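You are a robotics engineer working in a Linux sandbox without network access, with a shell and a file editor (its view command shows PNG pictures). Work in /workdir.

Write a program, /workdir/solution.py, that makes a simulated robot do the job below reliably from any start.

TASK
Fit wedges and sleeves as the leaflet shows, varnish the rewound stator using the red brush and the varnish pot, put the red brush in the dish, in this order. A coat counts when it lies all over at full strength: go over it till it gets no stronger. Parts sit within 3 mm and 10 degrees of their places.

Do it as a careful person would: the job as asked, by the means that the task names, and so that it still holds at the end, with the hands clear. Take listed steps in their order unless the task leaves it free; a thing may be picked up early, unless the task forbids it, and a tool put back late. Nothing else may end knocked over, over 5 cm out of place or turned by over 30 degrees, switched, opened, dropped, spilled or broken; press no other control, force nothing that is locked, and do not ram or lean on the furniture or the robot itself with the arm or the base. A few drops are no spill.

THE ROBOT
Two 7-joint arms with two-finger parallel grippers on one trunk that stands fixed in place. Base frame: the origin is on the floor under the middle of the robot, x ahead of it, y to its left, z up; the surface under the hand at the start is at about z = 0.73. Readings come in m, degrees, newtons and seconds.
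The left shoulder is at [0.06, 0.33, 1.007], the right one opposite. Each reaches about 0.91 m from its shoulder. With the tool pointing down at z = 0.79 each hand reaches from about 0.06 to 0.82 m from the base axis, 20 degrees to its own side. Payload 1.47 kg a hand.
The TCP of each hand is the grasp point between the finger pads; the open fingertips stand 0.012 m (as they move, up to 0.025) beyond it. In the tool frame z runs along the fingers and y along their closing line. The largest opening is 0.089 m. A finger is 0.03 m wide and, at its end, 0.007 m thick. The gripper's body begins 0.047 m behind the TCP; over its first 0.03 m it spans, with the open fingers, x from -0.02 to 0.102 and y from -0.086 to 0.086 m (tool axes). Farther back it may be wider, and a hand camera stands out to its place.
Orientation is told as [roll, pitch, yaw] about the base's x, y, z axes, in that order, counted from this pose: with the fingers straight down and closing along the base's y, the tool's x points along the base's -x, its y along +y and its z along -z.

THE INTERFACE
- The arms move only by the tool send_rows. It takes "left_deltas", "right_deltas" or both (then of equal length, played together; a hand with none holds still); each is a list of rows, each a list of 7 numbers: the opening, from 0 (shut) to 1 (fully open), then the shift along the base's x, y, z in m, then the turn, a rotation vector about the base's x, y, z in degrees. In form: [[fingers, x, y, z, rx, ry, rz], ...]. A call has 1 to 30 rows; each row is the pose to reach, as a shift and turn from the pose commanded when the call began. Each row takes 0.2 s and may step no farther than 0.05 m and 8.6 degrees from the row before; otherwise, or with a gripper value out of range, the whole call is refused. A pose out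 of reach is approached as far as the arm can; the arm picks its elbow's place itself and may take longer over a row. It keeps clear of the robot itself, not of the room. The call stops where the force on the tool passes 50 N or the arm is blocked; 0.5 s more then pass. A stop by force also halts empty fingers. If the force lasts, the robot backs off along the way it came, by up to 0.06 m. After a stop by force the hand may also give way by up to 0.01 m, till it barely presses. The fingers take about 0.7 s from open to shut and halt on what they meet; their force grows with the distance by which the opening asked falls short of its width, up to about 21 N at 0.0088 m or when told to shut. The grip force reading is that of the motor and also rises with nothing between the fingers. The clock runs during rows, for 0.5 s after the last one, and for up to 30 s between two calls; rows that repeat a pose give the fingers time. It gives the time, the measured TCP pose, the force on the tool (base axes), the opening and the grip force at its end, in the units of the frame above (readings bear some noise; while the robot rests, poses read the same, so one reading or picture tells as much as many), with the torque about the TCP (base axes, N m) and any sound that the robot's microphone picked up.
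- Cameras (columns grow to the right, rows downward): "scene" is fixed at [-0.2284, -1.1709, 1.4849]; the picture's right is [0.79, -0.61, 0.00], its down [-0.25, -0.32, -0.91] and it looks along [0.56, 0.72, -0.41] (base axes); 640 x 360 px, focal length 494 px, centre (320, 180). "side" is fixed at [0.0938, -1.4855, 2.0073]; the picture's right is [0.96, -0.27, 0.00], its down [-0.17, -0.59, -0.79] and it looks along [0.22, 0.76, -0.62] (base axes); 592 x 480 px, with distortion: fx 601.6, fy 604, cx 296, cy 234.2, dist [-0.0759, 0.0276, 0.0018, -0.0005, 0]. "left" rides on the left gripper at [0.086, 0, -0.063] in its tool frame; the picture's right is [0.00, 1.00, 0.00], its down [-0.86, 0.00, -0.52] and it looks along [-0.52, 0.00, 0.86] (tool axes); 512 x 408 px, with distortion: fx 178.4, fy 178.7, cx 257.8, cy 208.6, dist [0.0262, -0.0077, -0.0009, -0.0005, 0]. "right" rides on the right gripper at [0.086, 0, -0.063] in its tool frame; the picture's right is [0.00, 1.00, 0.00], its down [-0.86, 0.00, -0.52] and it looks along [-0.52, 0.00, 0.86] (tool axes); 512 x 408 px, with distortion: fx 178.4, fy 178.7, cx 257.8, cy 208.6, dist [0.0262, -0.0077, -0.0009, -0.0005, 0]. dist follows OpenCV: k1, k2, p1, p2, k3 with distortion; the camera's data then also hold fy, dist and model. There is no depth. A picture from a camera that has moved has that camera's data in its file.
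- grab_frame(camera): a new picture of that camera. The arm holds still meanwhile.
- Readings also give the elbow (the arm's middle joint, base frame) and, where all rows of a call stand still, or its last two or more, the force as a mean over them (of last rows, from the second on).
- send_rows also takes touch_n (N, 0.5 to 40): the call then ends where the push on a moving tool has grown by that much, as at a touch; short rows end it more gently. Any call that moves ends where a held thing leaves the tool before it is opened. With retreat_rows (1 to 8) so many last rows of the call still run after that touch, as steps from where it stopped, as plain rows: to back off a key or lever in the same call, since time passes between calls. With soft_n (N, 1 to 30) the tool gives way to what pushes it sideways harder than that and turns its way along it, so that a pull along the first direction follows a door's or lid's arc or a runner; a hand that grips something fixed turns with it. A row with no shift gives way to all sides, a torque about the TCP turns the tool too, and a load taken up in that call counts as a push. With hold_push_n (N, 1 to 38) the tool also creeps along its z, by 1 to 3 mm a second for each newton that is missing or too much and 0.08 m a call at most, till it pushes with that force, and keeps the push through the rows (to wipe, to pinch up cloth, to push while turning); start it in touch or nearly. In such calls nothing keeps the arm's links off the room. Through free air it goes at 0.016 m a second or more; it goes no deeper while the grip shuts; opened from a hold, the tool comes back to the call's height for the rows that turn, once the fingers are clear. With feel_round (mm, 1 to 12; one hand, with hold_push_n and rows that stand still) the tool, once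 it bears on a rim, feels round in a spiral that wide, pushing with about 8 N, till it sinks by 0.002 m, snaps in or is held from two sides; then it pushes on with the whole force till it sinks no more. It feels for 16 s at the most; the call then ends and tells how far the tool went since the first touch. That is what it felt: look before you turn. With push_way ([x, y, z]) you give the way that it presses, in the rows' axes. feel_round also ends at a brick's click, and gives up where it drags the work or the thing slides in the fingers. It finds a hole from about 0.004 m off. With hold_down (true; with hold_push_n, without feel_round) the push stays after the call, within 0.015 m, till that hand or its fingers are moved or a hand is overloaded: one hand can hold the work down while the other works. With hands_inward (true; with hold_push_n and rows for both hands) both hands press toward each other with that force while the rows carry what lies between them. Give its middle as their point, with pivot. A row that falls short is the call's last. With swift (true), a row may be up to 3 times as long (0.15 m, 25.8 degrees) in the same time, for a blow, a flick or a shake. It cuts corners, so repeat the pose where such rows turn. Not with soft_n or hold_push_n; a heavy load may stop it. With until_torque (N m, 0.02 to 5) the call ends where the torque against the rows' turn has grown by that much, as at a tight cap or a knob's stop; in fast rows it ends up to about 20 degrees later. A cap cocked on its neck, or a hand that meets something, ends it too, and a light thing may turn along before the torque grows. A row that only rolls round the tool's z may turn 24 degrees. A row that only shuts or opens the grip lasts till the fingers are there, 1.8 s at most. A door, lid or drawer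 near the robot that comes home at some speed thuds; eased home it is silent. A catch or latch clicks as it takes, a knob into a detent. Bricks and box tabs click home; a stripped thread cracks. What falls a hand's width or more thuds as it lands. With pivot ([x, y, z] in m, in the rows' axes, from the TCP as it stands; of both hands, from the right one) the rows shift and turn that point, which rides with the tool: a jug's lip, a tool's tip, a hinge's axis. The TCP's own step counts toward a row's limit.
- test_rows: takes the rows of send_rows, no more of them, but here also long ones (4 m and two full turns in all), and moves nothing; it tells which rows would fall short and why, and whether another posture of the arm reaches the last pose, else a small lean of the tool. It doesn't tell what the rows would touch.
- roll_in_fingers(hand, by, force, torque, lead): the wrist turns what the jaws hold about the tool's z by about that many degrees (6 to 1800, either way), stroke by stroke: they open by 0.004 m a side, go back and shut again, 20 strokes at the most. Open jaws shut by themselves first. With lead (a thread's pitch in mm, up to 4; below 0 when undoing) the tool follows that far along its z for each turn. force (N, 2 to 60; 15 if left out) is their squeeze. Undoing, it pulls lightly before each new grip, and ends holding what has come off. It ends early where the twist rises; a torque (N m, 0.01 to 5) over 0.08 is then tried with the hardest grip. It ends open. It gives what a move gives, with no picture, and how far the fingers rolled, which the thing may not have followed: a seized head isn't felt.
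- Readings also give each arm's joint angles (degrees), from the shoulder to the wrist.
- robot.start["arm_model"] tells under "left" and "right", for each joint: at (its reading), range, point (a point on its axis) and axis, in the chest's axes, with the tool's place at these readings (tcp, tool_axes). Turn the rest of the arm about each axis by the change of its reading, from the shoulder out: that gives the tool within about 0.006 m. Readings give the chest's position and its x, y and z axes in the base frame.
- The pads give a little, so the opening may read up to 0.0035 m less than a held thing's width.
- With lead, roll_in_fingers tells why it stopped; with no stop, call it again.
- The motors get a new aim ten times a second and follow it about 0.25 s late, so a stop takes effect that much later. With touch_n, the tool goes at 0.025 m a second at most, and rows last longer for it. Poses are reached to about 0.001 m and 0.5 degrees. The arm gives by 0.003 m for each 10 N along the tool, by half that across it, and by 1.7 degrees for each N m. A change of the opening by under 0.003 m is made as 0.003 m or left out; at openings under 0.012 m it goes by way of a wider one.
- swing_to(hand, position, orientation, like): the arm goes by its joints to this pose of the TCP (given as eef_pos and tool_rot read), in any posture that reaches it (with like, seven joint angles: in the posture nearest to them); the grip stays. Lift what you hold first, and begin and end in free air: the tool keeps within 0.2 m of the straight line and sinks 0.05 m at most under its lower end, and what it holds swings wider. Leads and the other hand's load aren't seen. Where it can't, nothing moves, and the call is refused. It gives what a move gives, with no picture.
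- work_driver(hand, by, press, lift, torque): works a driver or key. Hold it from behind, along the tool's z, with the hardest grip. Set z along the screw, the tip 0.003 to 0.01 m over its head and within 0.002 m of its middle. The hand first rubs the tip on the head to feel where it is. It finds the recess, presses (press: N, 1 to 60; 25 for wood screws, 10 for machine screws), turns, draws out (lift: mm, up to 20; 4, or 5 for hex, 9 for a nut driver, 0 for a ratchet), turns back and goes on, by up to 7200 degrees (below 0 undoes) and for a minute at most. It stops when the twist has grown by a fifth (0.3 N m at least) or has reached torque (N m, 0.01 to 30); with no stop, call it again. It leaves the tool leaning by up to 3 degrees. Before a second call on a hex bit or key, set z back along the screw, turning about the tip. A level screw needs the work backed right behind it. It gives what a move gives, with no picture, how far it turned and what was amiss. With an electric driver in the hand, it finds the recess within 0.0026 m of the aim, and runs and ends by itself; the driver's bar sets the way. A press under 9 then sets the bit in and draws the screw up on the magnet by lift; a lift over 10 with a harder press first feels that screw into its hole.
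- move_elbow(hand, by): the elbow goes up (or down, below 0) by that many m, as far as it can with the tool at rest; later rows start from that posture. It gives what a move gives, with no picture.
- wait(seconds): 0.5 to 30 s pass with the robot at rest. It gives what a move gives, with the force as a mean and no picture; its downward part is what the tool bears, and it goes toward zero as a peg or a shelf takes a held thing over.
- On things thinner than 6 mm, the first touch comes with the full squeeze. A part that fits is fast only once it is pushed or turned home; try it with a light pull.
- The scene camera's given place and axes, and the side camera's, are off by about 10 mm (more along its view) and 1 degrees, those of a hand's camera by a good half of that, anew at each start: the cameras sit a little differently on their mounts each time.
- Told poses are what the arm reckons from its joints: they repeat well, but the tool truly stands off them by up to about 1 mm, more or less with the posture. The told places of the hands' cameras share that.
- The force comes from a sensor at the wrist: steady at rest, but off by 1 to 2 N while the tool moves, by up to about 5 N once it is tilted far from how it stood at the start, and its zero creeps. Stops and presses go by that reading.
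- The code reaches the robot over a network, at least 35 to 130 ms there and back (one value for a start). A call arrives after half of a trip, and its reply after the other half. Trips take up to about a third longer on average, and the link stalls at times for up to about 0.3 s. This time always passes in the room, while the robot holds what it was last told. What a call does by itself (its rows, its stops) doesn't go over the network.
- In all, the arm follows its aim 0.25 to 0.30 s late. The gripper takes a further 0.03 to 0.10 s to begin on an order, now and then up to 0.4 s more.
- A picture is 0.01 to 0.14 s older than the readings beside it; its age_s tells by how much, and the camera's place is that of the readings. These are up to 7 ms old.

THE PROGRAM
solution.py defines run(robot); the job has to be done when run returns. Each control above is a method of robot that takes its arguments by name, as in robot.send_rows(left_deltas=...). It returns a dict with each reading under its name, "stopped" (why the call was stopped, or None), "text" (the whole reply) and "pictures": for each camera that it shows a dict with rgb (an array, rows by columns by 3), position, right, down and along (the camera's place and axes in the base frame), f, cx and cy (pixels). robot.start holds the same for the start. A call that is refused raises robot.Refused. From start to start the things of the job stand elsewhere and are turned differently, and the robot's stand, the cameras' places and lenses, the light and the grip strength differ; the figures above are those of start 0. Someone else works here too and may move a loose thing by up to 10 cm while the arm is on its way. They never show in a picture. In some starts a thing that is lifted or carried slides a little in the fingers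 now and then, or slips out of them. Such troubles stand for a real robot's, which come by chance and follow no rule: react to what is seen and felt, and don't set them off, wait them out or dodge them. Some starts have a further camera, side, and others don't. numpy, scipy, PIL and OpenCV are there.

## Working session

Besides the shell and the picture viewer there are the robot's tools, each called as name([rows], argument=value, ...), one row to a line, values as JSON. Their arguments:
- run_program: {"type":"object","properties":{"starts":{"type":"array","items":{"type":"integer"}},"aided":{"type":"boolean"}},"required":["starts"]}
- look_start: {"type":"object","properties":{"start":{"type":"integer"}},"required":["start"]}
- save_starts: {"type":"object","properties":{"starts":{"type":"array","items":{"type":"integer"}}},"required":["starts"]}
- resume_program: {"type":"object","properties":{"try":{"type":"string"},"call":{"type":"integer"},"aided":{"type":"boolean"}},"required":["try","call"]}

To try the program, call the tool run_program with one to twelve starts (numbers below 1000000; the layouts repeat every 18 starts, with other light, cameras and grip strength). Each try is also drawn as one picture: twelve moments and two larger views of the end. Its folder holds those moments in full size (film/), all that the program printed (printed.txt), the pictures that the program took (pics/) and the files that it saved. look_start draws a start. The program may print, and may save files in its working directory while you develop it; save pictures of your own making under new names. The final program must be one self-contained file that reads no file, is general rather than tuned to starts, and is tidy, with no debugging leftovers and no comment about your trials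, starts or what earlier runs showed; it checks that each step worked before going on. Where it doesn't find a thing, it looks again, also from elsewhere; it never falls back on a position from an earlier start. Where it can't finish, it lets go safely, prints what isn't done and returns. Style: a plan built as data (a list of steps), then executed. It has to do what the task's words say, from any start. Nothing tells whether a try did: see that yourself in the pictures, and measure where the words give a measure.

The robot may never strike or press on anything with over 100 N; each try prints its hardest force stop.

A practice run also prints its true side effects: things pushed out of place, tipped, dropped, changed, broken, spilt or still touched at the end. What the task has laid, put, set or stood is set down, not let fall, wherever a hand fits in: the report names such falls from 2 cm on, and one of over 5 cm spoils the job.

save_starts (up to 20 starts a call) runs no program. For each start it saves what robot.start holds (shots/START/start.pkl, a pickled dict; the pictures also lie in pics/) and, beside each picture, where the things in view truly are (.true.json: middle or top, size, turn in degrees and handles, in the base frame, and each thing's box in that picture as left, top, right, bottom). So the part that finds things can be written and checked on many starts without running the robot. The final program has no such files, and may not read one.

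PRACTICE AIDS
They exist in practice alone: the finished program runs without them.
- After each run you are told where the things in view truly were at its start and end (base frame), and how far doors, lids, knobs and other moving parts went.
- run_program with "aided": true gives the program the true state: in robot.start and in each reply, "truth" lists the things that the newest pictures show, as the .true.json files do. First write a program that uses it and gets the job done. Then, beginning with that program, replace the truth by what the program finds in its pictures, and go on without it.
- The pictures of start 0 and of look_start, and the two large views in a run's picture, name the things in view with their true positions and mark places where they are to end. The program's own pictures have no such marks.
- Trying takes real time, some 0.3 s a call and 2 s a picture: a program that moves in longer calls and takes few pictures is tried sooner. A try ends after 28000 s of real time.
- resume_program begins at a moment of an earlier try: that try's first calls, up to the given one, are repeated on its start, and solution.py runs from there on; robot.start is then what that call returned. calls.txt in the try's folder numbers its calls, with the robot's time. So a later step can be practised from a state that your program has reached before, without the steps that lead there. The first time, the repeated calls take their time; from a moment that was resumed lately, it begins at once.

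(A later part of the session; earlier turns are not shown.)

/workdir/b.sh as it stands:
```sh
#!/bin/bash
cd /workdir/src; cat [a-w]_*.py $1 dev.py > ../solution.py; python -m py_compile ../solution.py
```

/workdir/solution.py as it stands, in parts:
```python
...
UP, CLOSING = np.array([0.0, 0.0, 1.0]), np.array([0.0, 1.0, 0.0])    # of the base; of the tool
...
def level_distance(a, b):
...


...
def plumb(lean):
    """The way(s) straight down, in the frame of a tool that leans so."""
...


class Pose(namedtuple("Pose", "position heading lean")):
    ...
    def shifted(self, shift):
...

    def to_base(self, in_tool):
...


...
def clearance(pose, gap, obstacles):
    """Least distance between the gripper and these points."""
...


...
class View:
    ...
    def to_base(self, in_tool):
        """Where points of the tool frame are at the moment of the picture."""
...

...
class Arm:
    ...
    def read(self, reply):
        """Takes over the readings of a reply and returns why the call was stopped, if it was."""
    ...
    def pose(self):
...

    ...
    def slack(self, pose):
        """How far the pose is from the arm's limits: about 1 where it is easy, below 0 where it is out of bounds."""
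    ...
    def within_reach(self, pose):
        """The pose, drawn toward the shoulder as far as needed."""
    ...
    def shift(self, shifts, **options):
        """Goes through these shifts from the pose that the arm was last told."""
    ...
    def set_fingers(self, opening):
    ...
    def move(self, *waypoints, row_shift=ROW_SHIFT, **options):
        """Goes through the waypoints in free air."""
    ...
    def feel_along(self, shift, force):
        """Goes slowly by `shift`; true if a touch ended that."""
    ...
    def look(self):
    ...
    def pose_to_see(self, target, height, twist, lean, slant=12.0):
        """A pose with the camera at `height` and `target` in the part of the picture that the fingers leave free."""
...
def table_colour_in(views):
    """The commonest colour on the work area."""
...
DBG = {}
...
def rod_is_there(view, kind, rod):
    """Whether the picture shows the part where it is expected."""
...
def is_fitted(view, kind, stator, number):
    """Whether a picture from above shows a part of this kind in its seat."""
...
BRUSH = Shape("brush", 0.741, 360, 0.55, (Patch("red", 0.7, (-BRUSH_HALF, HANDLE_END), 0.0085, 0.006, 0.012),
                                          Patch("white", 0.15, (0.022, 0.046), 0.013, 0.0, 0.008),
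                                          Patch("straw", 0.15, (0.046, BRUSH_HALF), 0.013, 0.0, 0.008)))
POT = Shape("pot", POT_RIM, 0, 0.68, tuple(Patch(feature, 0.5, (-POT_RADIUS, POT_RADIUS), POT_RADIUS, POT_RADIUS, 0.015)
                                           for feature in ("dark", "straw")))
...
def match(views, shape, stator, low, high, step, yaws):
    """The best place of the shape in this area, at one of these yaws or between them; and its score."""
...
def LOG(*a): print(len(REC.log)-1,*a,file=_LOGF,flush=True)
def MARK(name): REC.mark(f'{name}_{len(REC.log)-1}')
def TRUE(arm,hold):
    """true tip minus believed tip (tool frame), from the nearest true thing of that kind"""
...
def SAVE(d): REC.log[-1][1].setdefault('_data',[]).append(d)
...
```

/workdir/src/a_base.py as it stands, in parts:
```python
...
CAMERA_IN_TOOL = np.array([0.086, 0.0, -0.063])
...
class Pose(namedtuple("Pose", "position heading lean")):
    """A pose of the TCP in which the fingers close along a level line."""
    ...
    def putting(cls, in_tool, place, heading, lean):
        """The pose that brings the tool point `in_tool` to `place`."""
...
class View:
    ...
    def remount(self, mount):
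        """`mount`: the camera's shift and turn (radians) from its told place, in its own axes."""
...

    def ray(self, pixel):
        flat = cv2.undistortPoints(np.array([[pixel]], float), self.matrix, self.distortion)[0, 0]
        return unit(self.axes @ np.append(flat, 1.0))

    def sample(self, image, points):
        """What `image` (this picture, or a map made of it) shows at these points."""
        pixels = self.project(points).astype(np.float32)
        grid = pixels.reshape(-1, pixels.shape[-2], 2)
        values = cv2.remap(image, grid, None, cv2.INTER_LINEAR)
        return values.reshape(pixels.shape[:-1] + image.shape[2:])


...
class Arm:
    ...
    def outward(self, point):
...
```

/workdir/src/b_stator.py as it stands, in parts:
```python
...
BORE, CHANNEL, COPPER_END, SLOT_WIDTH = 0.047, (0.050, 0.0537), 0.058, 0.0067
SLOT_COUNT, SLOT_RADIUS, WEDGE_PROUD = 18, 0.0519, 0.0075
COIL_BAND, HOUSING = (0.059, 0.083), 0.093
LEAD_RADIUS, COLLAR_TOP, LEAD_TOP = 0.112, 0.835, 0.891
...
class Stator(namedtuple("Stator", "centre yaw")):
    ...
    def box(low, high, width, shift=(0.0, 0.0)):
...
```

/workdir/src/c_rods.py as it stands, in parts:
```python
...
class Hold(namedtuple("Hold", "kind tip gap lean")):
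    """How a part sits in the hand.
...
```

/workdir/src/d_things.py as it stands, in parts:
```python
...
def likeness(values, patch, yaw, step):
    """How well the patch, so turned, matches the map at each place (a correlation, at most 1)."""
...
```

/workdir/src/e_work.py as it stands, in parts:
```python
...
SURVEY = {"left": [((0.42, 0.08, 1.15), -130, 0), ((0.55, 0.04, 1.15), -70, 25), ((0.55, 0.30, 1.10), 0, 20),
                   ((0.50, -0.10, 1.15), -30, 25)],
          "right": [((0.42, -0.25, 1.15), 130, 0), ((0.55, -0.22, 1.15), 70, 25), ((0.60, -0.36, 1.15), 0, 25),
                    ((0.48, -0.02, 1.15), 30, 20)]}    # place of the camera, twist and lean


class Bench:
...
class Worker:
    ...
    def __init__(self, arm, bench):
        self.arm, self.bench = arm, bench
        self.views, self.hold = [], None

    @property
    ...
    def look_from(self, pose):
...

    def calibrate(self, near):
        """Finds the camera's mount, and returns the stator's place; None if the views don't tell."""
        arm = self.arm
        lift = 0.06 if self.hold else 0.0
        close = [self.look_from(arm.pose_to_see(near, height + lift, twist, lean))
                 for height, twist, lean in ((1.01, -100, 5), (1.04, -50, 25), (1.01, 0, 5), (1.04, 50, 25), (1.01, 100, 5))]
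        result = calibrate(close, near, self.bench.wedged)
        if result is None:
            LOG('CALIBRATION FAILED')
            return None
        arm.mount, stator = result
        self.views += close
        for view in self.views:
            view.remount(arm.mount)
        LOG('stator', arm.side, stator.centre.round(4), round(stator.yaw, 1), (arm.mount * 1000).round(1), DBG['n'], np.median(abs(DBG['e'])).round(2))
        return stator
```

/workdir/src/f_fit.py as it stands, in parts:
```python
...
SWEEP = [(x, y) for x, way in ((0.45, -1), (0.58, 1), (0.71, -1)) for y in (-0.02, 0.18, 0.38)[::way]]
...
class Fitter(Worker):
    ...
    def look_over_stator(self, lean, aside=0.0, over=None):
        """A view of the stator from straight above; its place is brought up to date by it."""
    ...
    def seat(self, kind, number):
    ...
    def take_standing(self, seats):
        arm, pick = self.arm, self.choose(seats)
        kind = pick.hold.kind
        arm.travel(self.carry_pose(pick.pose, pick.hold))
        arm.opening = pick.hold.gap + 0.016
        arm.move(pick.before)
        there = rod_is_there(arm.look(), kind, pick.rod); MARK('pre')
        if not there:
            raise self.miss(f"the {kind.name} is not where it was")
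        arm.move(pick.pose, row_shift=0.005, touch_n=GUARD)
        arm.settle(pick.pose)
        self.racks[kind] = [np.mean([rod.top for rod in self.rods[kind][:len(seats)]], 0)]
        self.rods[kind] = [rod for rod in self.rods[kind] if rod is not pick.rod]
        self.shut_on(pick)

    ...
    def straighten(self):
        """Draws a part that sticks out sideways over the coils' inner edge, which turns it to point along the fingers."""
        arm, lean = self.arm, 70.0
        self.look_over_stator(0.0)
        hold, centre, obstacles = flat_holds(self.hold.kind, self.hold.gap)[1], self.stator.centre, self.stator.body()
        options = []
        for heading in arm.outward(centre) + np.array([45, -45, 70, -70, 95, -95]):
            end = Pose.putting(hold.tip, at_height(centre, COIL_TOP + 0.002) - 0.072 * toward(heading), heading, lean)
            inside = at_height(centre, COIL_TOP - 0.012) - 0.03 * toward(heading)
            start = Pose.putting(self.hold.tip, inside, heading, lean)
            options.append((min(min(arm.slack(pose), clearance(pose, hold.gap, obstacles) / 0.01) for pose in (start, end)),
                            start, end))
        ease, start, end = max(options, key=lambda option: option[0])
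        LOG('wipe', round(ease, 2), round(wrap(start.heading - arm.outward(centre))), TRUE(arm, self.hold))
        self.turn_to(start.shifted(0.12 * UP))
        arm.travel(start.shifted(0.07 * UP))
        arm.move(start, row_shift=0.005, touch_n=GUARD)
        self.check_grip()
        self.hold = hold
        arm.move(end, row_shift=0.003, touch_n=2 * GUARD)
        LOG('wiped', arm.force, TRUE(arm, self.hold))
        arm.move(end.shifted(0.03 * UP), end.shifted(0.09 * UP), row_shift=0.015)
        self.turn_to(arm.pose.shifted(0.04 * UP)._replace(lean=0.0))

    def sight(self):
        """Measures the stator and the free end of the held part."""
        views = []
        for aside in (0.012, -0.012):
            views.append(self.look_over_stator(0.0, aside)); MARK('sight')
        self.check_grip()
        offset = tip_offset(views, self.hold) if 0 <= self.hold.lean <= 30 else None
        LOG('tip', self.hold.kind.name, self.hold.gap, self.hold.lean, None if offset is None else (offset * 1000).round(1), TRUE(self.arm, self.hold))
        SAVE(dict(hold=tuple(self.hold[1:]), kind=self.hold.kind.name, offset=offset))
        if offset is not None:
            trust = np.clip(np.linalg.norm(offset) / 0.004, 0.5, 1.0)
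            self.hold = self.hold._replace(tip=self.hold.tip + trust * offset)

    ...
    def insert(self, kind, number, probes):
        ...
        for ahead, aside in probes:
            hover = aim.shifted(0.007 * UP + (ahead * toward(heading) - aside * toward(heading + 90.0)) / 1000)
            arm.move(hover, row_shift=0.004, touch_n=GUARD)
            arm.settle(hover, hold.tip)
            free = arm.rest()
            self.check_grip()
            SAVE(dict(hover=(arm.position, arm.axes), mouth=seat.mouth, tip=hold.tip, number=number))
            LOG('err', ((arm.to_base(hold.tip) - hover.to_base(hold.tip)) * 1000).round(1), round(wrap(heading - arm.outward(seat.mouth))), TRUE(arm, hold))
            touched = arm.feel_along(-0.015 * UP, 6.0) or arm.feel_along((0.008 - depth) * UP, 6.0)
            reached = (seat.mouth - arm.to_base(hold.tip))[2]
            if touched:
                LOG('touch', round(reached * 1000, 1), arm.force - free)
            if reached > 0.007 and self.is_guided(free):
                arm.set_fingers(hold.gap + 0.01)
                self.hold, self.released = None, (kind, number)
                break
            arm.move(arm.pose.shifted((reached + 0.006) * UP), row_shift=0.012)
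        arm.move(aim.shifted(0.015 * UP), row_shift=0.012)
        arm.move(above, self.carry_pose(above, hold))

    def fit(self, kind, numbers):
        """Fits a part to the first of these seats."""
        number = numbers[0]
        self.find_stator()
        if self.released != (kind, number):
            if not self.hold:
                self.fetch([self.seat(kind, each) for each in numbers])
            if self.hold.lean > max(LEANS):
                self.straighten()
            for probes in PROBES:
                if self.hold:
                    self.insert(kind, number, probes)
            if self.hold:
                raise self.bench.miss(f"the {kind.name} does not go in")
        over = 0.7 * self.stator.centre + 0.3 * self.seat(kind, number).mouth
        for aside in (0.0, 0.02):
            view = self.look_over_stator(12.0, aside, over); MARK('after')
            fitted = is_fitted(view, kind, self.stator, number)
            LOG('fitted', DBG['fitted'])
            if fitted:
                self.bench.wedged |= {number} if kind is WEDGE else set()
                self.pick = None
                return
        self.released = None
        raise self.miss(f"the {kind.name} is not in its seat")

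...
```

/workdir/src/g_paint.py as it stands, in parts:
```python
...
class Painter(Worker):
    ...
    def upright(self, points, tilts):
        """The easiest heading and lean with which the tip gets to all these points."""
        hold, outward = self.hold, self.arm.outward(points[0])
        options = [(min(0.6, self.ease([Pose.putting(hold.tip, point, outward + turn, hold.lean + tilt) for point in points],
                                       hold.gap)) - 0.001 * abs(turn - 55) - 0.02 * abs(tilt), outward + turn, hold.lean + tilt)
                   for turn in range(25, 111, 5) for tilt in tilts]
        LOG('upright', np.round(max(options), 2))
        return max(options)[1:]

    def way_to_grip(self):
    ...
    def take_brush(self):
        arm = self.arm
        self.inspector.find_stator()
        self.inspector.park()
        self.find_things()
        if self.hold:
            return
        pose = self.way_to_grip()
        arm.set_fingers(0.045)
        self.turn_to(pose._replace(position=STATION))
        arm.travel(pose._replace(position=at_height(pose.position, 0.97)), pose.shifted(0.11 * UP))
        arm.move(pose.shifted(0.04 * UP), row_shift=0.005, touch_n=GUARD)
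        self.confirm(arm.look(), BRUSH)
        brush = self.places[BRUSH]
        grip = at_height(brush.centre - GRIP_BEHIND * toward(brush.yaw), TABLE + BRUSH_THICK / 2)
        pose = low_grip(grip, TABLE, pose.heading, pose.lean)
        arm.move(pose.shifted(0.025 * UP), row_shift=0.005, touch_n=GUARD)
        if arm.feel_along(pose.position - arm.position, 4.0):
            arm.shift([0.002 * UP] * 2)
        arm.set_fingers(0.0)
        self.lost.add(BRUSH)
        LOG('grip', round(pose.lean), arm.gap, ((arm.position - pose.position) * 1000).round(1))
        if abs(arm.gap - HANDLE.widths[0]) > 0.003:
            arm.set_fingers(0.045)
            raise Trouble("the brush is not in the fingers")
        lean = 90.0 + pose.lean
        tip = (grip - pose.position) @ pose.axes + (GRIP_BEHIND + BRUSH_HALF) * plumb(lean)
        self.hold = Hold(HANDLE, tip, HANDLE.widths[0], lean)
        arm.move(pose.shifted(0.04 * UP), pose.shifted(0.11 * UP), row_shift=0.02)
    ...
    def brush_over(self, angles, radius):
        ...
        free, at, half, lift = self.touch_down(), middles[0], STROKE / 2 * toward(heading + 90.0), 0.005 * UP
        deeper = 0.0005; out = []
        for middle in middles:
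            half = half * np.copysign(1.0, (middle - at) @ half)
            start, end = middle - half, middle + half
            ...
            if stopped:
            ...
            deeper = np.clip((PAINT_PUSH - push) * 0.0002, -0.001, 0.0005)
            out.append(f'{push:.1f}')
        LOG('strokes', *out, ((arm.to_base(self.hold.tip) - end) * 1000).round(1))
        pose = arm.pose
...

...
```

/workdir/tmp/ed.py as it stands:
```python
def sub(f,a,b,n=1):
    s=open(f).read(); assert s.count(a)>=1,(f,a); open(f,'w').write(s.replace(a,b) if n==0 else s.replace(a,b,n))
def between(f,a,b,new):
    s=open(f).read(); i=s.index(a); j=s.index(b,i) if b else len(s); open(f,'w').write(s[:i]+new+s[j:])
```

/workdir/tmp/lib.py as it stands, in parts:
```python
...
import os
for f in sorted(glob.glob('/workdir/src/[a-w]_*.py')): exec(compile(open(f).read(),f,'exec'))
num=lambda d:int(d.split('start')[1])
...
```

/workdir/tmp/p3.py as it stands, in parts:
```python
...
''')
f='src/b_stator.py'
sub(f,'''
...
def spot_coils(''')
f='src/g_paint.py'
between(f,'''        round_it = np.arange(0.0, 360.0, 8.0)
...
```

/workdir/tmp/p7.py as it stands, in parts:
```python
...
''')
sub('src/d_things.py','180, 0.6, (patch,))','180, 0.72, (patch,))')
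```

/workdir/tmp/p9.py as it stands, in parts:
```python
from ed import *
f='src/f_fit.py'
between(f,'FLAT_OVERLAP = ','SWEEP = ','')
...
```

run_program(starts=[7,2,16,11], aided=true)

```text
start 7: the program ran to its end; ended at 601 s after 408 calls; force stops 0; side effects: none; picture: runs/036_start7/film.png
truly, at the start (base frame, m): slot wedge middle [0.542, 0.331, 0.768], turned 0.0 degrees; slot wedge middle [0.542, 0.295, 0.768], turned 0.0 degrees; slot wedge middle [0.542, 0.259, 0.768], turned 0.0 degrees; slot wedge middle [0.588, 0.331, 0.768], turned 0.0 degrees; slot wedge middle [0.588, 0.295, 0.768], turned 0.0 degrees; slot wedge middle [0.588, 0.259, 0.768], turned 0.0 degrees; slot wedge middle [0.628, 0.331, 0.768], turned 0.0 degrees; slot wedge middle [0.628, 0.295, 0.768], turned 0.0 degrees; slot wedge middle [0.622, 0.259, 0.768], turned 0.0 degrees; yellow sleeve middle [0.45, 0.349, 0.761], turned -90.0 degrees; blue sleeve middle [0.45, 0.277, 0.761], turned -90.0 degrees; yellow sleeve middle [0.45, 0.313, 0.761], turned -90.0 degrees; blue sleeve middle [0.45, 0.241, 0.761], turned -90.0 degrees; red brush middle [0.521, -0.087, 0.737], turned -177.0 degrees; rewound stator middle [0.525, 0.076, 0.812], turned -95.0 degrees; varnish pot middle [0.716, -0.191, 0.761], turned -44.0 degrees
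truly, at the end (base frame, m): slot wedge middle [0.542, 0.331, 0.768], turned 0.0 degrees; slot wedge middle [0.542, 0.295, 0.768], turned 0.0 degrees; slot wedge middle [0.542, 0.259, 0.768], turned 0.0 degrees; slot wedge middle [0.588, 0.331, 0.768], turned 0.0 degrees; slot wedge middle [0.588, 0.295, 0.768], turned 0.0 degrees; slot wedge middle [0.588, 0.259, 0.768], turned 0.0 degrees; slot wedge middle [0.628, 0.331, 0.768], turned 0.0 degrees; slot wedge middle [0.628, 0.295, 0.768], turned 0.0 degrees; slot wedge middle [0.622, 0.259, 0.768], turned 0.0 degrees; yellow sleeve middle [0.45, 0.349, 0.761], turned -90.0 degrees; blue sleeve middle [0.45, 0.277, 0.761], turned -90.0 degrees; yellow sleeve middle [0.45, 0.313, 0.761], turned -90.0 degrees; blue sleeve middle [0.45, 0.241, 0.761], turned -90.0 degrees; red brush middle [0.525, -0.07, 0.743], turned -128.0 degrees; rewound stator middle [0.526, 0.076, 0.812], turned -95.0 degrees; varnish pot middle [0.716, -0.191, 0.761], turned -44.0 degrees
varnish the coils: the brush is not where it was
varnish the coils: the brush has left the fingers
varnish the coils: stopped in row 3 (right hand): the force on the too
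varnish the coils: stopped in row 3 (right hand): the force on the too
varnish the coils: stopped in row 3 (right hand): the force on the too
put the brush in the dish: stopped in row 3 (right hand): the force on
put the brush in the dish: stopped in row 3 (right hand): the force on
put the brush in the dish: stopped in row 8 (right hand): the force on
put the brush in the dish: stopped in row 4 (right hand): the force on
put the brush in the dish: stopped in row 8 (right hand): the force on

start 2: the program ran to its end; ended at 1401 s after 915 calls; force stops 0; side effects: none; picture: runs/036_start2/film.png
truly, at the start (base frame, m): slot wedge middle [0.642, 0.381, 0.768], turned 0.0 degrees; slot wedge middle [0.642, 0.345, 0.768], turned 0.0 degrees; slot wedge middle [0.642, 0.309, 0.768], turned 0.0 degrees; slot wedge middle [0.688, 0.381, 0.768], turned 0.0 degrees; slot wedge middle [0.688, 0.345, 0.768], turned 0.0 degrees; slot wedge middle [0.688, 0.309, 0.768], turned 0.0 degrees; slot wedge middle [0.728, 0.381, 0.768], turned 0.0 degrees; slot wedge middle [0.728, 0.345, 0.768], turned 0.0 degrees; slot wedge middle [0.722, 0.309, 0.768], turned 0.0 degrees; yellow sleeve middle [0.55, 0.399, 0.761], turned -90.0 degrees; blue sleeve middle [0.55, 0.327, 0.761], turned -90.0 degrees; yellow sleeve middle [0.55, 0.363, 0.761], turned -90.0 degrees; blue sleeve middle [0.55, 0.291, 0.761], turned -90.0 degrees; red brush middle [0.495, -0.122, 0.737], turned 100.0 degrees; rewound stator middle [0.648, 0.148, 0.812], turned 100.0 degrees; varnish pot middle [0.83, -0.099, 0.761], turned 83.0 degrees
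truly, at the end (base frame, m): slot wedge middle [0.642, 0.381, 0.768], turned 0.0 degrees; slot wedge middle [0.642, 0.345, 0.768], turned 0.0 degrees; slot wedge middle [0.642, 0.309, 0.768], turned 0.0 degrees; slot wedge middle [0.688, 0.381, 0.768], turned 0.0 degrees; slot wedge middle [0.688, 0.345, 0.768], turned 0.0 degrees; slot wedge middle [0.688, 0.309, 0.768], turned 0.0 degrees; slot wedge middle [0.728, 0.381, 0.768], turned 0.0 degrees; slot wedge middle [0.728, 0.345, 0.768], turned 0.0 degrees; slot wedge middle [0.722, 0.309, 0.768], turned 0.0 degrees; yellow sleeve middle [0.55, 0.399, 0.761], turned -90.0 degrees; blue sleeve middle [0.55, 0.327, 0.761], turned -90.0 degrees; yellow sleeve middle [0.55, 0.363, 0.761], turned -90.0 degrees; blue sleeve middle [0.55, 0.291, 0.761], turned -90.0 degrees; red brush middle [0.656, -0.172, 0.741], turned -169.0 degrees; rewound stator middle [0.648, 0.148, 0.812], turned 100.0 degrees; varnish pot middle [0.83, -0.099, 0.761], turned 83.0 degrees
varnish the coils: the brush is not where it was
varnish the coils: the brush has left the fingers
varnish the coils: the pot is not where it was
put the brush in the dish: the dish is not where it was

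start 16: the program ran to its end; ended at 1053 s after 720 calls; force stops 0; side effects: none; picture: runs/036_start16/film.png
truly, at the start (base frame, m): slot wedge middle [0.542, 0.181, 0.768], turned 0.0 degrees; slot wedge middle [0.542, 0.145, 0.768], turned 0.0 degrees; slot wedge middle [0.542, 0.109, 0.768], turned 0.0 degrees; slot wedge middle [0.588, 0.181, 0.768], turned 0.0 degrees; slot wedge middle [0.588, 0.145, 0.768], turned 0.0 degrees; slot wedge middle [0.588, 0.109, 0.768], turned 0.0 degrees; slot wedge middle [0.628, 0.181, 0.768], turned 0.0 degrees; slot wedge middle [0.628, 0.145, 0.768], turned 0.0 degrees; slot wedge middle [0.622, 0.109, 0.768], turned 0.0 degrees; yellow sleeve middle [0.45, 0.199, 0.761], turned -90.0 degrees; blue sleeve middle [0.45, 0.127, 0.761], turned -90.0 degrees; yellow sleeve middle [0.45, 0.163, 0.761], turned -90.0 degrees; blue sleeve middle [0.45, 0.091, 0.761], turned -90.0 degrees; red brush middle [0.478, -0.283, 0.737], turned 0.0 degrees; rewound stator middle [0.604, -0.104, 0.812], turned -115.0 degrees; varnish pot middle [0.713, -0.327, 0.761], turned -171.0 degrees
truly, at the end (base frame, m): slot wedge middle [0.542, 0.181, 0.768], turned 0.0 degrees; slot wedge middle [0.542, 0.145, 0.768], turned 0.0 degrees; slot wedge middle [0.542, 0.109, 0.768], turned 0.0 degrees; slot wedge middle [0.588, 0.181, 0.768], turned 0.0 degrees; slot wedge middle [0.588, 0.145, 0.768], turned 0.0 degrees; slot wedge middle [0.588, 0.109, 0.768], turned 0.0 degrees; slot wedge middle [0.628, 0.181, 0.768], turned 0.0 degrees; slot wedge middle [0.628, 0.145, 0.768], turned 0.0 degrees; slot wedge middle [0.622, 0.109, 0.768], turned 0.0 degrees; yellow sleeve middle [0.45, 0.199, 0.761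], turned -90.0 degrees; blue sleeve middle [0.45, 0.127, 0.761], turned -90.0 degrees; yellow sleeve middle [0.45, 0.163, 0.761], turned -90.0 degrees; blue sleeve middle [0.45, 0.091, 0.761], turned -90.0 degrees; red brush middle [0.55, -0.438, 0.741], turned 179.0 degrees; rewound stator middle [0.604, -0.104, 0.812], turned -115.0 degrees; varnish pot middle [0.713, -0.327, 0.761], turned -171.0 degrees
varnish the coils: the brush is not where it was
varnish the coils: the brush has left the fingers
varnish the coils: the pot is not where it was
put the brush in the dish: the dish is not where it was

start 11: the program ran to its end; ended at 1285 s after 901 calls; force stops 0; side effects: none; picture: runs/036_start11/film.png
truly, at the start (base frame, m): slot wedge middle [0.642, 0.195, 0.768], turned 0.0 degrees; slot wedge middle [0.688, 0.231, 0.768], turned 0.0 degrees; slot wedge middle [0.688, 0.195, 0.768], turned 0.0 degrees; slot wedge middle [0.688, 0.159, 0.768], turned 0.0 degrees; slot wedge middle [0.728, 0.231, 0.768], turned 0.0 degrees; slot wedge middle [0.728, 0.195, 0.768], turned 0.0 degrees; yellow sleeve middle [0.55, 0.249, 0.761], turned -90.0 degrees; blue sleeve middle [0.55, 0.177, 0.761], turned -90.0 degrees; yellow sleeve middle [0.55, 0.213, 0.761], turned -90.0 degrees; blue sleeve middle [0.55, 0.141, 0.761], turned -90.0 degrees; red brush middle [0.511, -0.349, 0.737], turned 117.0 degrees; rewound stator middle [0.725, 0.008, 0.812], turned -167.0 degrees; varnish pot middle [0.638, -0.295, 0.761], turned -66.0 degrees; dish top [0.674, -0.43, 0.734], turned -90.0 degrees
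truly, at the end (base frame, m): slot wedge middle [0.642, 0.231, 0.768], turned 0.0 degrees; slot wedge middle [0.642, 0.195, 0.768], turned 0.0 degrees; slot wedge middle [0.642, 0.159, 0.768], turned 0.0 degrees; slot wedge middle [0.688, 0.231, 0.768], turned 0.0 degrees; slot wedge middle [0.688, 0.195, 0.768], turned 0.0 degrees; slot wedge middle [0.688, 0.159, 0.768], turned 0.0 degrees; slot wedge middle [0.728, 0.231, 0.768], turned 0.0 degrees; slot wedge middle [0.728, 0.195, 0.768], turned 0.0 degrees; slot wedge middle [0.722, 0.159, 0.768], turned 0.0 degrees; yellow sleeve middle [0.55, 0.249, 0.761], turned -90.0 degrees; blue sleeve middle [0.55, 0.177, 0.761], turned -90.0 degrees; yellow sleeve middle [0.55, 0.213, 0.761], turned -90.0 degrees; blue sleeve middle [0.55, 0.141, 0.761], turned -90.0 degrees; red brush middle [0.677, -0.43, 0.741], turned 179.0 degrees; rewound stator middle [0.725, 0.008, 0.812], turned -167.0 degrees; varnish pot middle [0.638, -0.295, 0.761], turned -66.0 degrees
varnish the coils: the brush is not where it was
varnish the coils: the brush has left the fingers
varnish the coils: the pot is not where it was
put the brush in the dish: the dish is not where it was
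```

```bash
cd /workdir; cut -c1-200 runs/036_start7/log.txt | sed -n 7,50p; for s in 2 16 11; do grep "coat\|FAKE\|DROP\|ease" runs/036_start$s/log.txt | cut -c1-150; done; ls runs/036_start7/film | head -20
```

```text
105 refit (18, array([-0.17, -0.11,  0.02]), 0.05)
119 spot dish 0.85 (array([ 0.496, -0.228,  0.744]), 30)
119 spot brush 0.81 (array([ 0.52 , -0.086,  0.741]), 180)
119 spot pot 0.9 (array([ 0.714, -0.19 ,  0.792]), 0)
122 measure dish 0.81 (array([ 0.4965, -0.2279,  0.744 ]), np.float64(30.0))
125 measure brush 0.85 (array([ 0.5204, -0.0856,  0.741 ]), np.float64(183.2))
129 measure pot 0.68 (array([ 0.7153, -0.1913,  0.792 ]), np.float64(0.0))
129 FAKE brush [0.059 0.043 0.   ]
129 grip ease 0.24
143 measure brush 0.08 None
143 TROUBLE varnish the coils the brush is not where it was
166 spot brush 0.81 (array([ 0.52 , -0.086,  0.741]), 180)
170 measure brush 0.85 (array([ 0.5203, -0.0858,  0.741 ]), np.float64(183.0))
170 grip ease 0.23
182 measure brush 0.76 (array([ 0.5193, -0.0866,  0.741 ]), np.float64(183.6))
185 grip 0 0.018 [0.5 0.3 1.4]
187 held along -1.3 side 0.5 y 0.6 tilt 0 expect 0
189 DROP [([0.525, -0.07, 0.743], 90)]
189 upright [ 0.6  66.95 90.  ]
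201 TROUBLE varnish the coils the brush has left the fingers
222 spot brush 0.8 (array([ 0.525, -0.065,  0.741]), 231)
226 measure brush 0.78 (array([ 0.5238, -0.0688,  0.741 ]), np.float64(233.6))
226 grip ease 0.0
237 TROUBLE varnish the coils stopped in row 3 (right hand): the force on the tool changed by as much as was asked; the commanded pose now lies on the row's line, as far along as the tool got
250 grip ease 0.0
261 TROUBLE varnish the coils stopped in row 3 (right hand): the force on the tool changed by as much as was asked; the commanded pose now lies on the row's line, as far along as the tool got
274 grip ease 0.0
285 TROUBLE varnish the coils stopped in row 3 (right hand): the force on the tool changed by as much as was asked; the commanded pose now lies on the row's line, as far along as the tool got
285 STEP varnish the coils False
287 grip ease 0.0
299 TROUBLE put the brush in the dish stopped in row 3 (right hand): the force on the tool changed by as much as was asked; the commanded pose now lies on the row's line, as far along as the tool got
312 grip ease 0.0
323 TROUBLE put the brush in the dish stopped in row 3 (right hand): the force on the tool changed by as much as was asked; the commanded pose now lies on the row's line, as far along as the tool got
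336 grip ease 0.0
347 TROUBLE put the brush in the dish stopped in row 8 (right hand): the force on the tool changed by as much as was asked; the commanded pose now lies on the row's line, as far along as the tool got
361 grip ease 0.0
372 TROUBLE put the brush in the dish stopped in row 4 (right hand): the force on the tool changed by as much as was asked; the commanded pose now lies on the row's line, as far along as the tool got
385 grip ease 0.0
396 TROUBLE put the brush in the dish stopped in row 8 (right hand): the force on the tool changed by as much as was asked; the commanded pose now lies on the row's line, as far along as the tool got
396 STEP put the brush in the dish False
406 STEP take the right hand clear True
408 STEP take the left hand clear True
131 FAKE brush [-0.063 -0.022  0.   ]
131 grip ease 0.49
171 grip ease 0.6
191 DROP [([0.478, -0.127, 0.737], 0)]
230 grip ease 0.6
307 FAKE pot [0.09  0.003 0.   ]
368 coat 1 gain 0.56 weakest -0.0 glare 1
478 coat 2 gain 0.03 weakest -0.0 glare 1
629 coat 1 gain 0.45 weakest 0.15 glare 1
736 coat 2 gain 0.02 weakest 0.16 glare 0
844 coat 3 gain 0.03 weakest 0.16 glare 1
856 FAKE dish [-0.06  -0.022  0.   ]
135 FAKE brush [0.067 0.003 0.   ]
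135 grip ease -0.03
174 grip ease -0.01
193 DROP [([0.465, -0.27, 0.737], 180)]
229 grip ease -0.14
300 FAKE pot [0.044 0.015 0.   ]
444 coat 1 gain 0.49 weakest 0.18 glare 1
547 coat 2 gain 0.01 weakest 0.17 glare 1
649 coat 3 gain 0.02 weakest 0.15 glare 1
660 FAKE dish [0.009 0.044 0.   ]
134 FAKE brush [0.044 0.033 0.   ]
134 grip ease 0.0
174 grip ease 0.6
194 DROP [([0.515, -0.353, 0.737], 0)]
231 grip ease 0.6
303 FAKE pot [-0.038  0.068  0.   ]
363 coat 1 gain 0.55 weakest -0.02 glare 1
469 coat 2 gain 0.02 weakest -0.01 glare 1
611 coat 1 gain 0.47 weakest 0.18 glare 1
718 coat 2 gain 0.01 weakest 0.18 glare 1
827 coat 3 gain 0.02 weakest 0.17 glare 1
837 FAKE dish [0.02  0.055 0.   ]
00_0s.png
01_23s.png
02_59s.png
03_82s.png
04_104s.png
05_152s.png
06_188s.png
07_261s.png
08_324s.png
09_403s.png
10_553s.png
11_601s.png
```

```bash
cd /workdir; mkdir -p old/src8 && cp src/* old/src8/; PYTHONPATH=tmp python - <<'E'
from ed import *
f='src/f_fit.py'
sub(f,'''        there = rod_is_there(arm.look(), kind, pick.rod); MARK('pre')
        if not there:
''','''        if not rod_is_there(arm.look(), kind, pick.rod):
''')
sub(f,'''        views = []
        for aside in (0.012, -0.012):
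            views.append(self.look_over_stator(0.0, aside)); MARK('sight')
''','''        views = [self.look_over_stator(0.0, aside) for aside in (0.012, -0.012)]
''')
sub(f,'''            touched = arm.feel_along(-0.015 * UP, 6.0) or arm.feel_along((0.008 - depth) * UP, 6.0)
            reached = (seat.mouth - arm.to_base(hold.tip))[2]
            if touched:
                LOG('touch', round(reached * 1000, 1), arm.force - free)
''','''            if not arm.feel_along(-0.015 * UP, 6.0):
                arm.feel_along((0.008 - depth) * UP, 6.0)
            reached = (seat.mouth - arm.to_base(hold.tip))[2]
            LOG('reached', round(reached * 1000, 1), round(depth * 1000), arm.force - free)
''')
sub(f,'''            fitted = is_fitted(view, kind, self.stator, number)
            LOG('fitted', DBG['fitted'])
            if fitted:
''','''            is_fitted(view, kind, self.stator, number); LOG('fitted', DBG['fitted'])  # dev
            if is_fitted(view, kind, self.stator, number):
''')
sub(f,'''        ease, start, end = max(options, key=lambda option: option[0])
        LOG('wipe', round(ease, 2), round''','''        _, start, end = max(options, key=lambda option: option[0])
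        LOG('wipe', round(_, 2), round''')
f='src/g_paint.py'
sub(f,"        deeper = 0.0005; out = []\n","        deeper = 0.0005\n        out = []  # dev\n")
sub(f,"            out.append(f'{push:.1f}')\n","            out.append(f'{push:.1f}')  # dev\n")
sub(f,'''        pose = self.way_to_grip()
        arm.set_fingers(0.045)
''','''        pose = self.way_to_grip()
        self.lost |= {BRUSH, POT}    # if the hand meets something on its way, it may be one of these
        arm.set_fingers(0.045)
''')
sub(f,"        self.lost.add(BRUSH)\n        LOG('grip'","        self.lost.discard(POT)\n        LOG('grip'")
E
cat > mk.py <<'E'
"""builds the final solution.py from src/ without the dev hooks"""
import glob,re
out=[]
for f in sorted(glob.glob('/workdir/src/[a-w]_*.py')):
    for l in open(f).read().split('\n')[:-1]:
        if l.endswith('# dev') or re.match(r'\s*(LOG\(|SAVE\(|DBG\b)',l): continue
        l=re.sub(r'; (MARK|LOG)\(.*$','',l).replace('"[:70])','")')
        out.append(l)
s=re.sub(r'\n{4,}','\n\n\n','\n'.join(out)+'\n')
assert not re.search(r'LOG|MARK|DBG|SAVE|TRUE',s)
open('/workdir/solution.py','w').write(s); compile(s,'s','exec')
print(len(s.splitlines()),'lines; longest',max(map(len,s.splitlines())))
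E
python mk.py
python - <<'E'
import ast,re
s=open('/workdir/solution.py').read(); t=ast.parse(s)
names=set()
for n in ast.walk(t):
    if isinstance(n,(ast.FunctionDef,ast.ClassDef)): names.add(n.name)
    if isinstance(n,ast.Name) and isinstance(n.ctx,ast.Store) and n.id.isupper(): names.add(n.id)
    if isinstance(n,ast.Attribute) and isinstance(n.ctx,ast.Store): names.add(n.attr)
    if isinstance(n,ast.alias): names.add((n.asname or n.name))
print('once:',[n for n in names if len(re.findall(r'\b'+n+r'\b',s))<2])
for fn in ast.walk(t):
    if isinstance(fn,ast.FunctionDef):
        st={n.id for n in ast.walk(fn) if isinstance(n,ast.Name) and isinstance(n.ctx,ast.Store)}|{a.arg for a in fn.args.args}
        ld={n.id for n in ast.walk(fn) if isinstance(n,ast.Name) and isinstance(n.ctx,ast.Load)}
        u=st-ld-{'_','self'}
        if u: print(fn.name,u)
print([(i+1,len(l)) for i,l in enumerate(s.splitlines()) if len(l)>120])
E
grep -n "self.views" solution.py
```

```text
1611 lines; longest 130
once: ['ray']
[(466, 122), (499, 126), (504, 122), (507, 123), (607, 124), (627, 122), (661, 121), (796, 123), (813, 121), (904, 130), (939, 125), (982, 126), (1016, 122), (1147, 124), (1156, 122), (1165, 124), (1293, 128), (1374, 125), (1375, 128)]
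885:        self.views, self.hold = [], None
923:        arm, self.views = self.arm, []
926:            self.views.append(self.look_from(Pose.putting(CAMERA_IN_TOOL, np.array(camera), heading, lean)))
927:            if len(self.views) == 2 and np.all(arm.table_colour == 1):
928:                arm.table_colour = table_colour_in(self.views)
929:                for view in self.views:
931:            if len(self.views) > 1:
932:                yield self.views
944:        self.views += close
945:        for view in self.views:
```

```bash
cd /workdir; PYTHONPATH=tmp python - <<'E'
from ed import *
between('src/a_base.py','    def ray(','    def sample(','')
f='src/e_work.py'
sub(f,'''        self.arm, self.bench = arm, bench
        self.views, self.hold = [], None
''','''        self.arm, self.bench, self.hold = arm, bench, None
''')
between(f,'        arm, self.views = self.arm, []','    def calibrate(','''        arm, views = self.arm, []
        for camera, twist, lean in SURVEY[arm.side]:
            heading = arm.outward(np.array(camera)) + twist
            views.append(self.look_from(Pose.putting(CAMERA_IN_TOOL, np.array(camera), heading, lean)))
            if len(views) == 2 and np.all(arm.table_colour == 1):
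                arm.table_colour = table_colour_in(views)
                for view in views:
                    view.rgb /= arm.table_colour
            if len(views) > 1:
                yield views

''')
sub(f,'''        self.views += close
        for view in self.views:
            view.remount(arm.mount)
''','')
E
python mk.py; awk 'length>120{print FILENAME":"FNR": "$0}' solution.py
```

```text
1603 lines; longest 130
solution.py:462:     plain, cosine, sine = (cv2.matchTemplate((steel - 0.65) * seen, np.float32(ring * pattern / ring.sum()), cv2.TM_CCORR)
solution.py:495:         inside = np.minimum(np.minimum(radius - shift[0] - low, high - radius + shift[0]), width / 2 - abs(across - shift[1]))
solution.py:500:              np.maximum(box(*CHANNEL, SLOT_WIDTH), box(BORE, CHANNEL[1], 0.002)), box(CHANNEL[1], COPPER_END, SLOT_WIDTH)]
solution.py:503:         wedge = [box(SLOT_RADIUS - 0.0015, SLOT_RADIUS + 0.0015, 0.006, slant * h) for h in np.linspace(0, WEDGE_PROUD, 8)]
solution.py:603:                                    np.array([HOUSING, LEAD_RADIUS + 0.008])[:, None], np.array([0.79, COLLAR_TOP + 0.003])))
solution.py:623:     layers = [np.dstack([cv2.GaussianBlur(np.minimum(strength, 0.6), (0, 0), 1.0), clear]) for _, strength, clear in maps]
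solution.py:657:             equations.append(np.column_stack([np.tile(aside[:2], (6, 1)), np.outer(rises, aside[:2])]) * usable[:, None])
solution.py:792:     scores = np.array([sum(patch.weight * likeness(values, patch, yaw, step) for patch, values in zip(shape.patches, maps))
solution.py:809:     in_range = level_distance(place.centre, near.centre) < 0.025 and (not shape.period or abs(place.yaw - near.yaw) < 14)
solution.py:899:             arm.move(arm.within_reach(arm.pose.shifted(0.04 * UP)), arm.within_reach(arm.pose.shifted(0.08 * UP)), row_shift=0.01)
solution.py:934:                  for height, twist, lean in ((1.01, -100, 5), (1.04, -50, 25), (1.01, 0, 5), (1.04, 50, 25), (1.01, 100, 5))]
solution.py:974:     return [Hold(kind, end + [-kind.length, 0, 0], gap, 90.0), Hold(kind, end + shift + kind.length * plumb(lean), gap, lean)]
solution.py:1008:         """Finds the rack that holds so many parts of this kind, or else the most. It looks first where the last stood."""
solution.py:1139:             views = [self.look_from(self.arm.pose_to_see(np.array([x, y, TABLE]), 1.05, 0.0, 15.0, 15.0)) for x, y in SWEEP]
solution.py:1148:         """Draws a part that sticks out sideways over the coils' inner edge, which turns it to point along the fingers."""
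solution.py:1157:             options.append((min(min(arm.slack(pose), clearance(pose, hold.gap, obstacles) / 0.01) for pose in (start, end)),
solution.py:1285:     return hold._replace(tip=hold.tip - length * hold.down + (length + longer) * plumb(hold.lean + turn), lean=hold.lean + turn)
solution.py:1366:         options = [(min(0.6, self.ease([Pose.putting(hold.tip, point, outward + turn, hold.lean + tilt) for point in points],
solution.py:1367:                                        hold.gap)) - 0.001 * abs(turn - 55) - 0.02 * abs(tilt), outward + turn, hold.lean + tilt)
```

```bash
cd /workdir; PYTHONPATH=tmp python - <<'E'
from ed import *
f='src/b_stator.py'
sub(f,'''    plain, cosine, sine = (cv2.matchTemplate((steel - 0.65) * seen, np.float32(ring * pattern / ring.sum()), cv2.TM_CCORR)
''','''    contrast = (steel - 0.65) * seen
    plain, cosine, sine = (cv2.matchTemplate(contrast, np.float32(ring * pattern / ring.sum()), cv2.TM_CCORR)
''')
sub(f,'''        inside = np.minimum(np.minimum(radius - shift[0] - low, high - radius + shift[0]), width / 2 - abs(across - shift[1]))
''','''        inside = np.min([radius - shift[0] - low, high - radius + shift[0], width / 2 - abs(across - shift[1])], 0)
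''')
sub(f,'''box(BORE, CHANNEL[1], 0.002)), box(CHANNEL[1], COPPER_END, SLOT_WIDTH)]''','''box(BORE, CHANNEL[1], 0.002)),
             box(CHANNEL[1], COPPER_END, SLOT_WIDTH)]''')
sub(f,'''0.006, slant * h) for h in np.linspace(0, WEDGE_PROUD, 8)]''','''0.006, slant * height)
                 for height in np.linspace(0, WEDGE_PROUD, 8)]''')
f='src/c_rods.py'
sub(f,'''np.array([HOUSING, LEAD_RADIUS + 0.008])[:, None], np.array([0.79, COLLAR_TOP + 0.003])))''','''np.array([HOUSING, LEAD_RADIUS + 0.008])[:, None],
                                   np.array([0.79, COLLAR_TOP + 0.003])))''')
sub(f,'''(0, 0), 1.0), clear]) for _, strength, clear in maps]''','''(0, 0), 1.0), clear])
              for _, strength, clear in maps]''')
sub(f,'''            equations.append(np.column_stack([np.tile(aside[:2], (6, 1)), np.outer(rises, aside[:2])]) * usable[:, None])
''','''            effects = np.column_stack([np.tile(aside[:2], (6, 1)), np.outer(rises, aside[:2])])
            equations.append(effects * usable[:, None])
''')
f='src/d_things.py'
sub(f,'''    scores = np.array([sum(patch.weight * likeness(values, patch, yaw, step) for patch, values in zip(shape.patches, maps))
                       for yaw in yaws])
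''','''    scores = np.array([sum(patch.weight * likeness(values, patch, yaw, step)
                           for patch, values in zip(shape.patches, maps)) for yaw in yaws])
''')
sub(f,'''    in_range = level_distance(place.centre, near.centre) < 0.025 and (not shape.period or abs(place.yaw - near.yaw) < 14)
''','''    turn = abs(place.yaw - near.yaw) if shape.period else 0.0
    in_range = level_distance(place.centre, near.centre) < 0.025 and turn < 14
''')
f='src/e_work.py'
sub(f,'''            arm.move(arm.within_reach(arm.pose.shifted(0.04 * UP)), arm.within_reach(arm.pose.shifted(0.08 * UP)), row_shift=0.01)
''','''            arm.move(*(arm.within_reach(arm.pose.shifted(rise * UP)) for rise in (0.04, 0.08)), row_shift=0.01)
''')
sub(f,'''        close = [self.look_from(arm.pose_to_see(near, height + lift, twist, lean))
                 for height, twist, lean in ((1.01, -100, 5), (1.04, -50, 25), (1.01, 0, 5), (1.04, 50, 25), (1.01, 100, 5))]
''','''        close = [self.look_from(arm.pose_to_see(near, height + lift, twist, lean)) for height, twist, lean in ORBIT]
''')
sub(f,'''# place of the camera, twist and lean
''','''# place of the camera, twist and lean
ORBIT = ((1.01, -100, 5), (1.04, -50, 25), (1.01, 0, 5), (1.04, 50, 25), (1.01, 100, 5))    # height, twist and lean
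''')
f='src/f_fit.py'
sub(f,'''gap, 90.0), Hold(kind, end + shift''','''gap, 90.0),
            Hold(kind, end + shift''')
sub(f,"Finds the rack that holds so many parts of this kind, or else the most. It looks first where the last stood.","Finds the rack that holds so many parts of this kind, or else the most; it tries the known place first.")
sub(f,'''TABLE]), 1.05, 0.0, 15.0, 15.0)) for x, y in SWEEP]''','''TABLE]), 1.05, 0.0, 15.0, 15.0))
                     for x, y in SWEEP]''')
sub(f,"Draws a part that sticks out sideways over the coils' inner edge, which turns it to point along the fingers.","Wipes a part that sticks out sideways over the coils' inner edge, till it points along the fingers.")
sub(f,'''            options.append((min(min(arm.slack(pose), clearance(pose, hold.gap, obstacles) / 0.01) for pose in (start, end)),
                            start, end))
''','''            ease = min(min(arm.slack(pose), clearance(pose, hold.gap, obstacles) / 0.01) for pose in (start, end))
            options.append((ease, start, end))
''')
f='src/g_paint.py'
sub(f,'''    return hold._replace(tip=hold.tip - length * hold.down + (length + longer) * plumb(hold.lean + turn), lean=hold.lean + turn)
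''','''    lean = hold.lean + turn
    return hold._replace(tip=hold.tip - length * hold.down + (length + longer) * plumb(lean), lean=lean)
''')
between(f,"        options = [(min(0.6, self.ease([Pose.putting(hold.tip, point, outward + turn","        LOG('upright'",'''        options = []
        for turn in range(25, 111, 5):
            for tilt in tilts:
                heading, lean = outward + turn, hold.lean + tilt
                ease = min(0.6, self.ease([Pose.putting(hold.tip, point, heading, lean) for point in points], hold.gap))
                options.append((ease - 0.001 * abs(turn - 55) - 0.02 * abs(tilt), heading, lean))
''')
E
python mk.py; awk 'length>120{print FILENAME":"FNR": "$0}' solution.py; cp solution.py old/final_v1.py; python -c "
import importlib.util as u; s=u.spec_from_file_location('s','/workdir/solution.py'); m=u.module_from_spec(s); s.loader.exec_module(m); print('ok')"
```

```text
1616 lines; longest 120
ok
```

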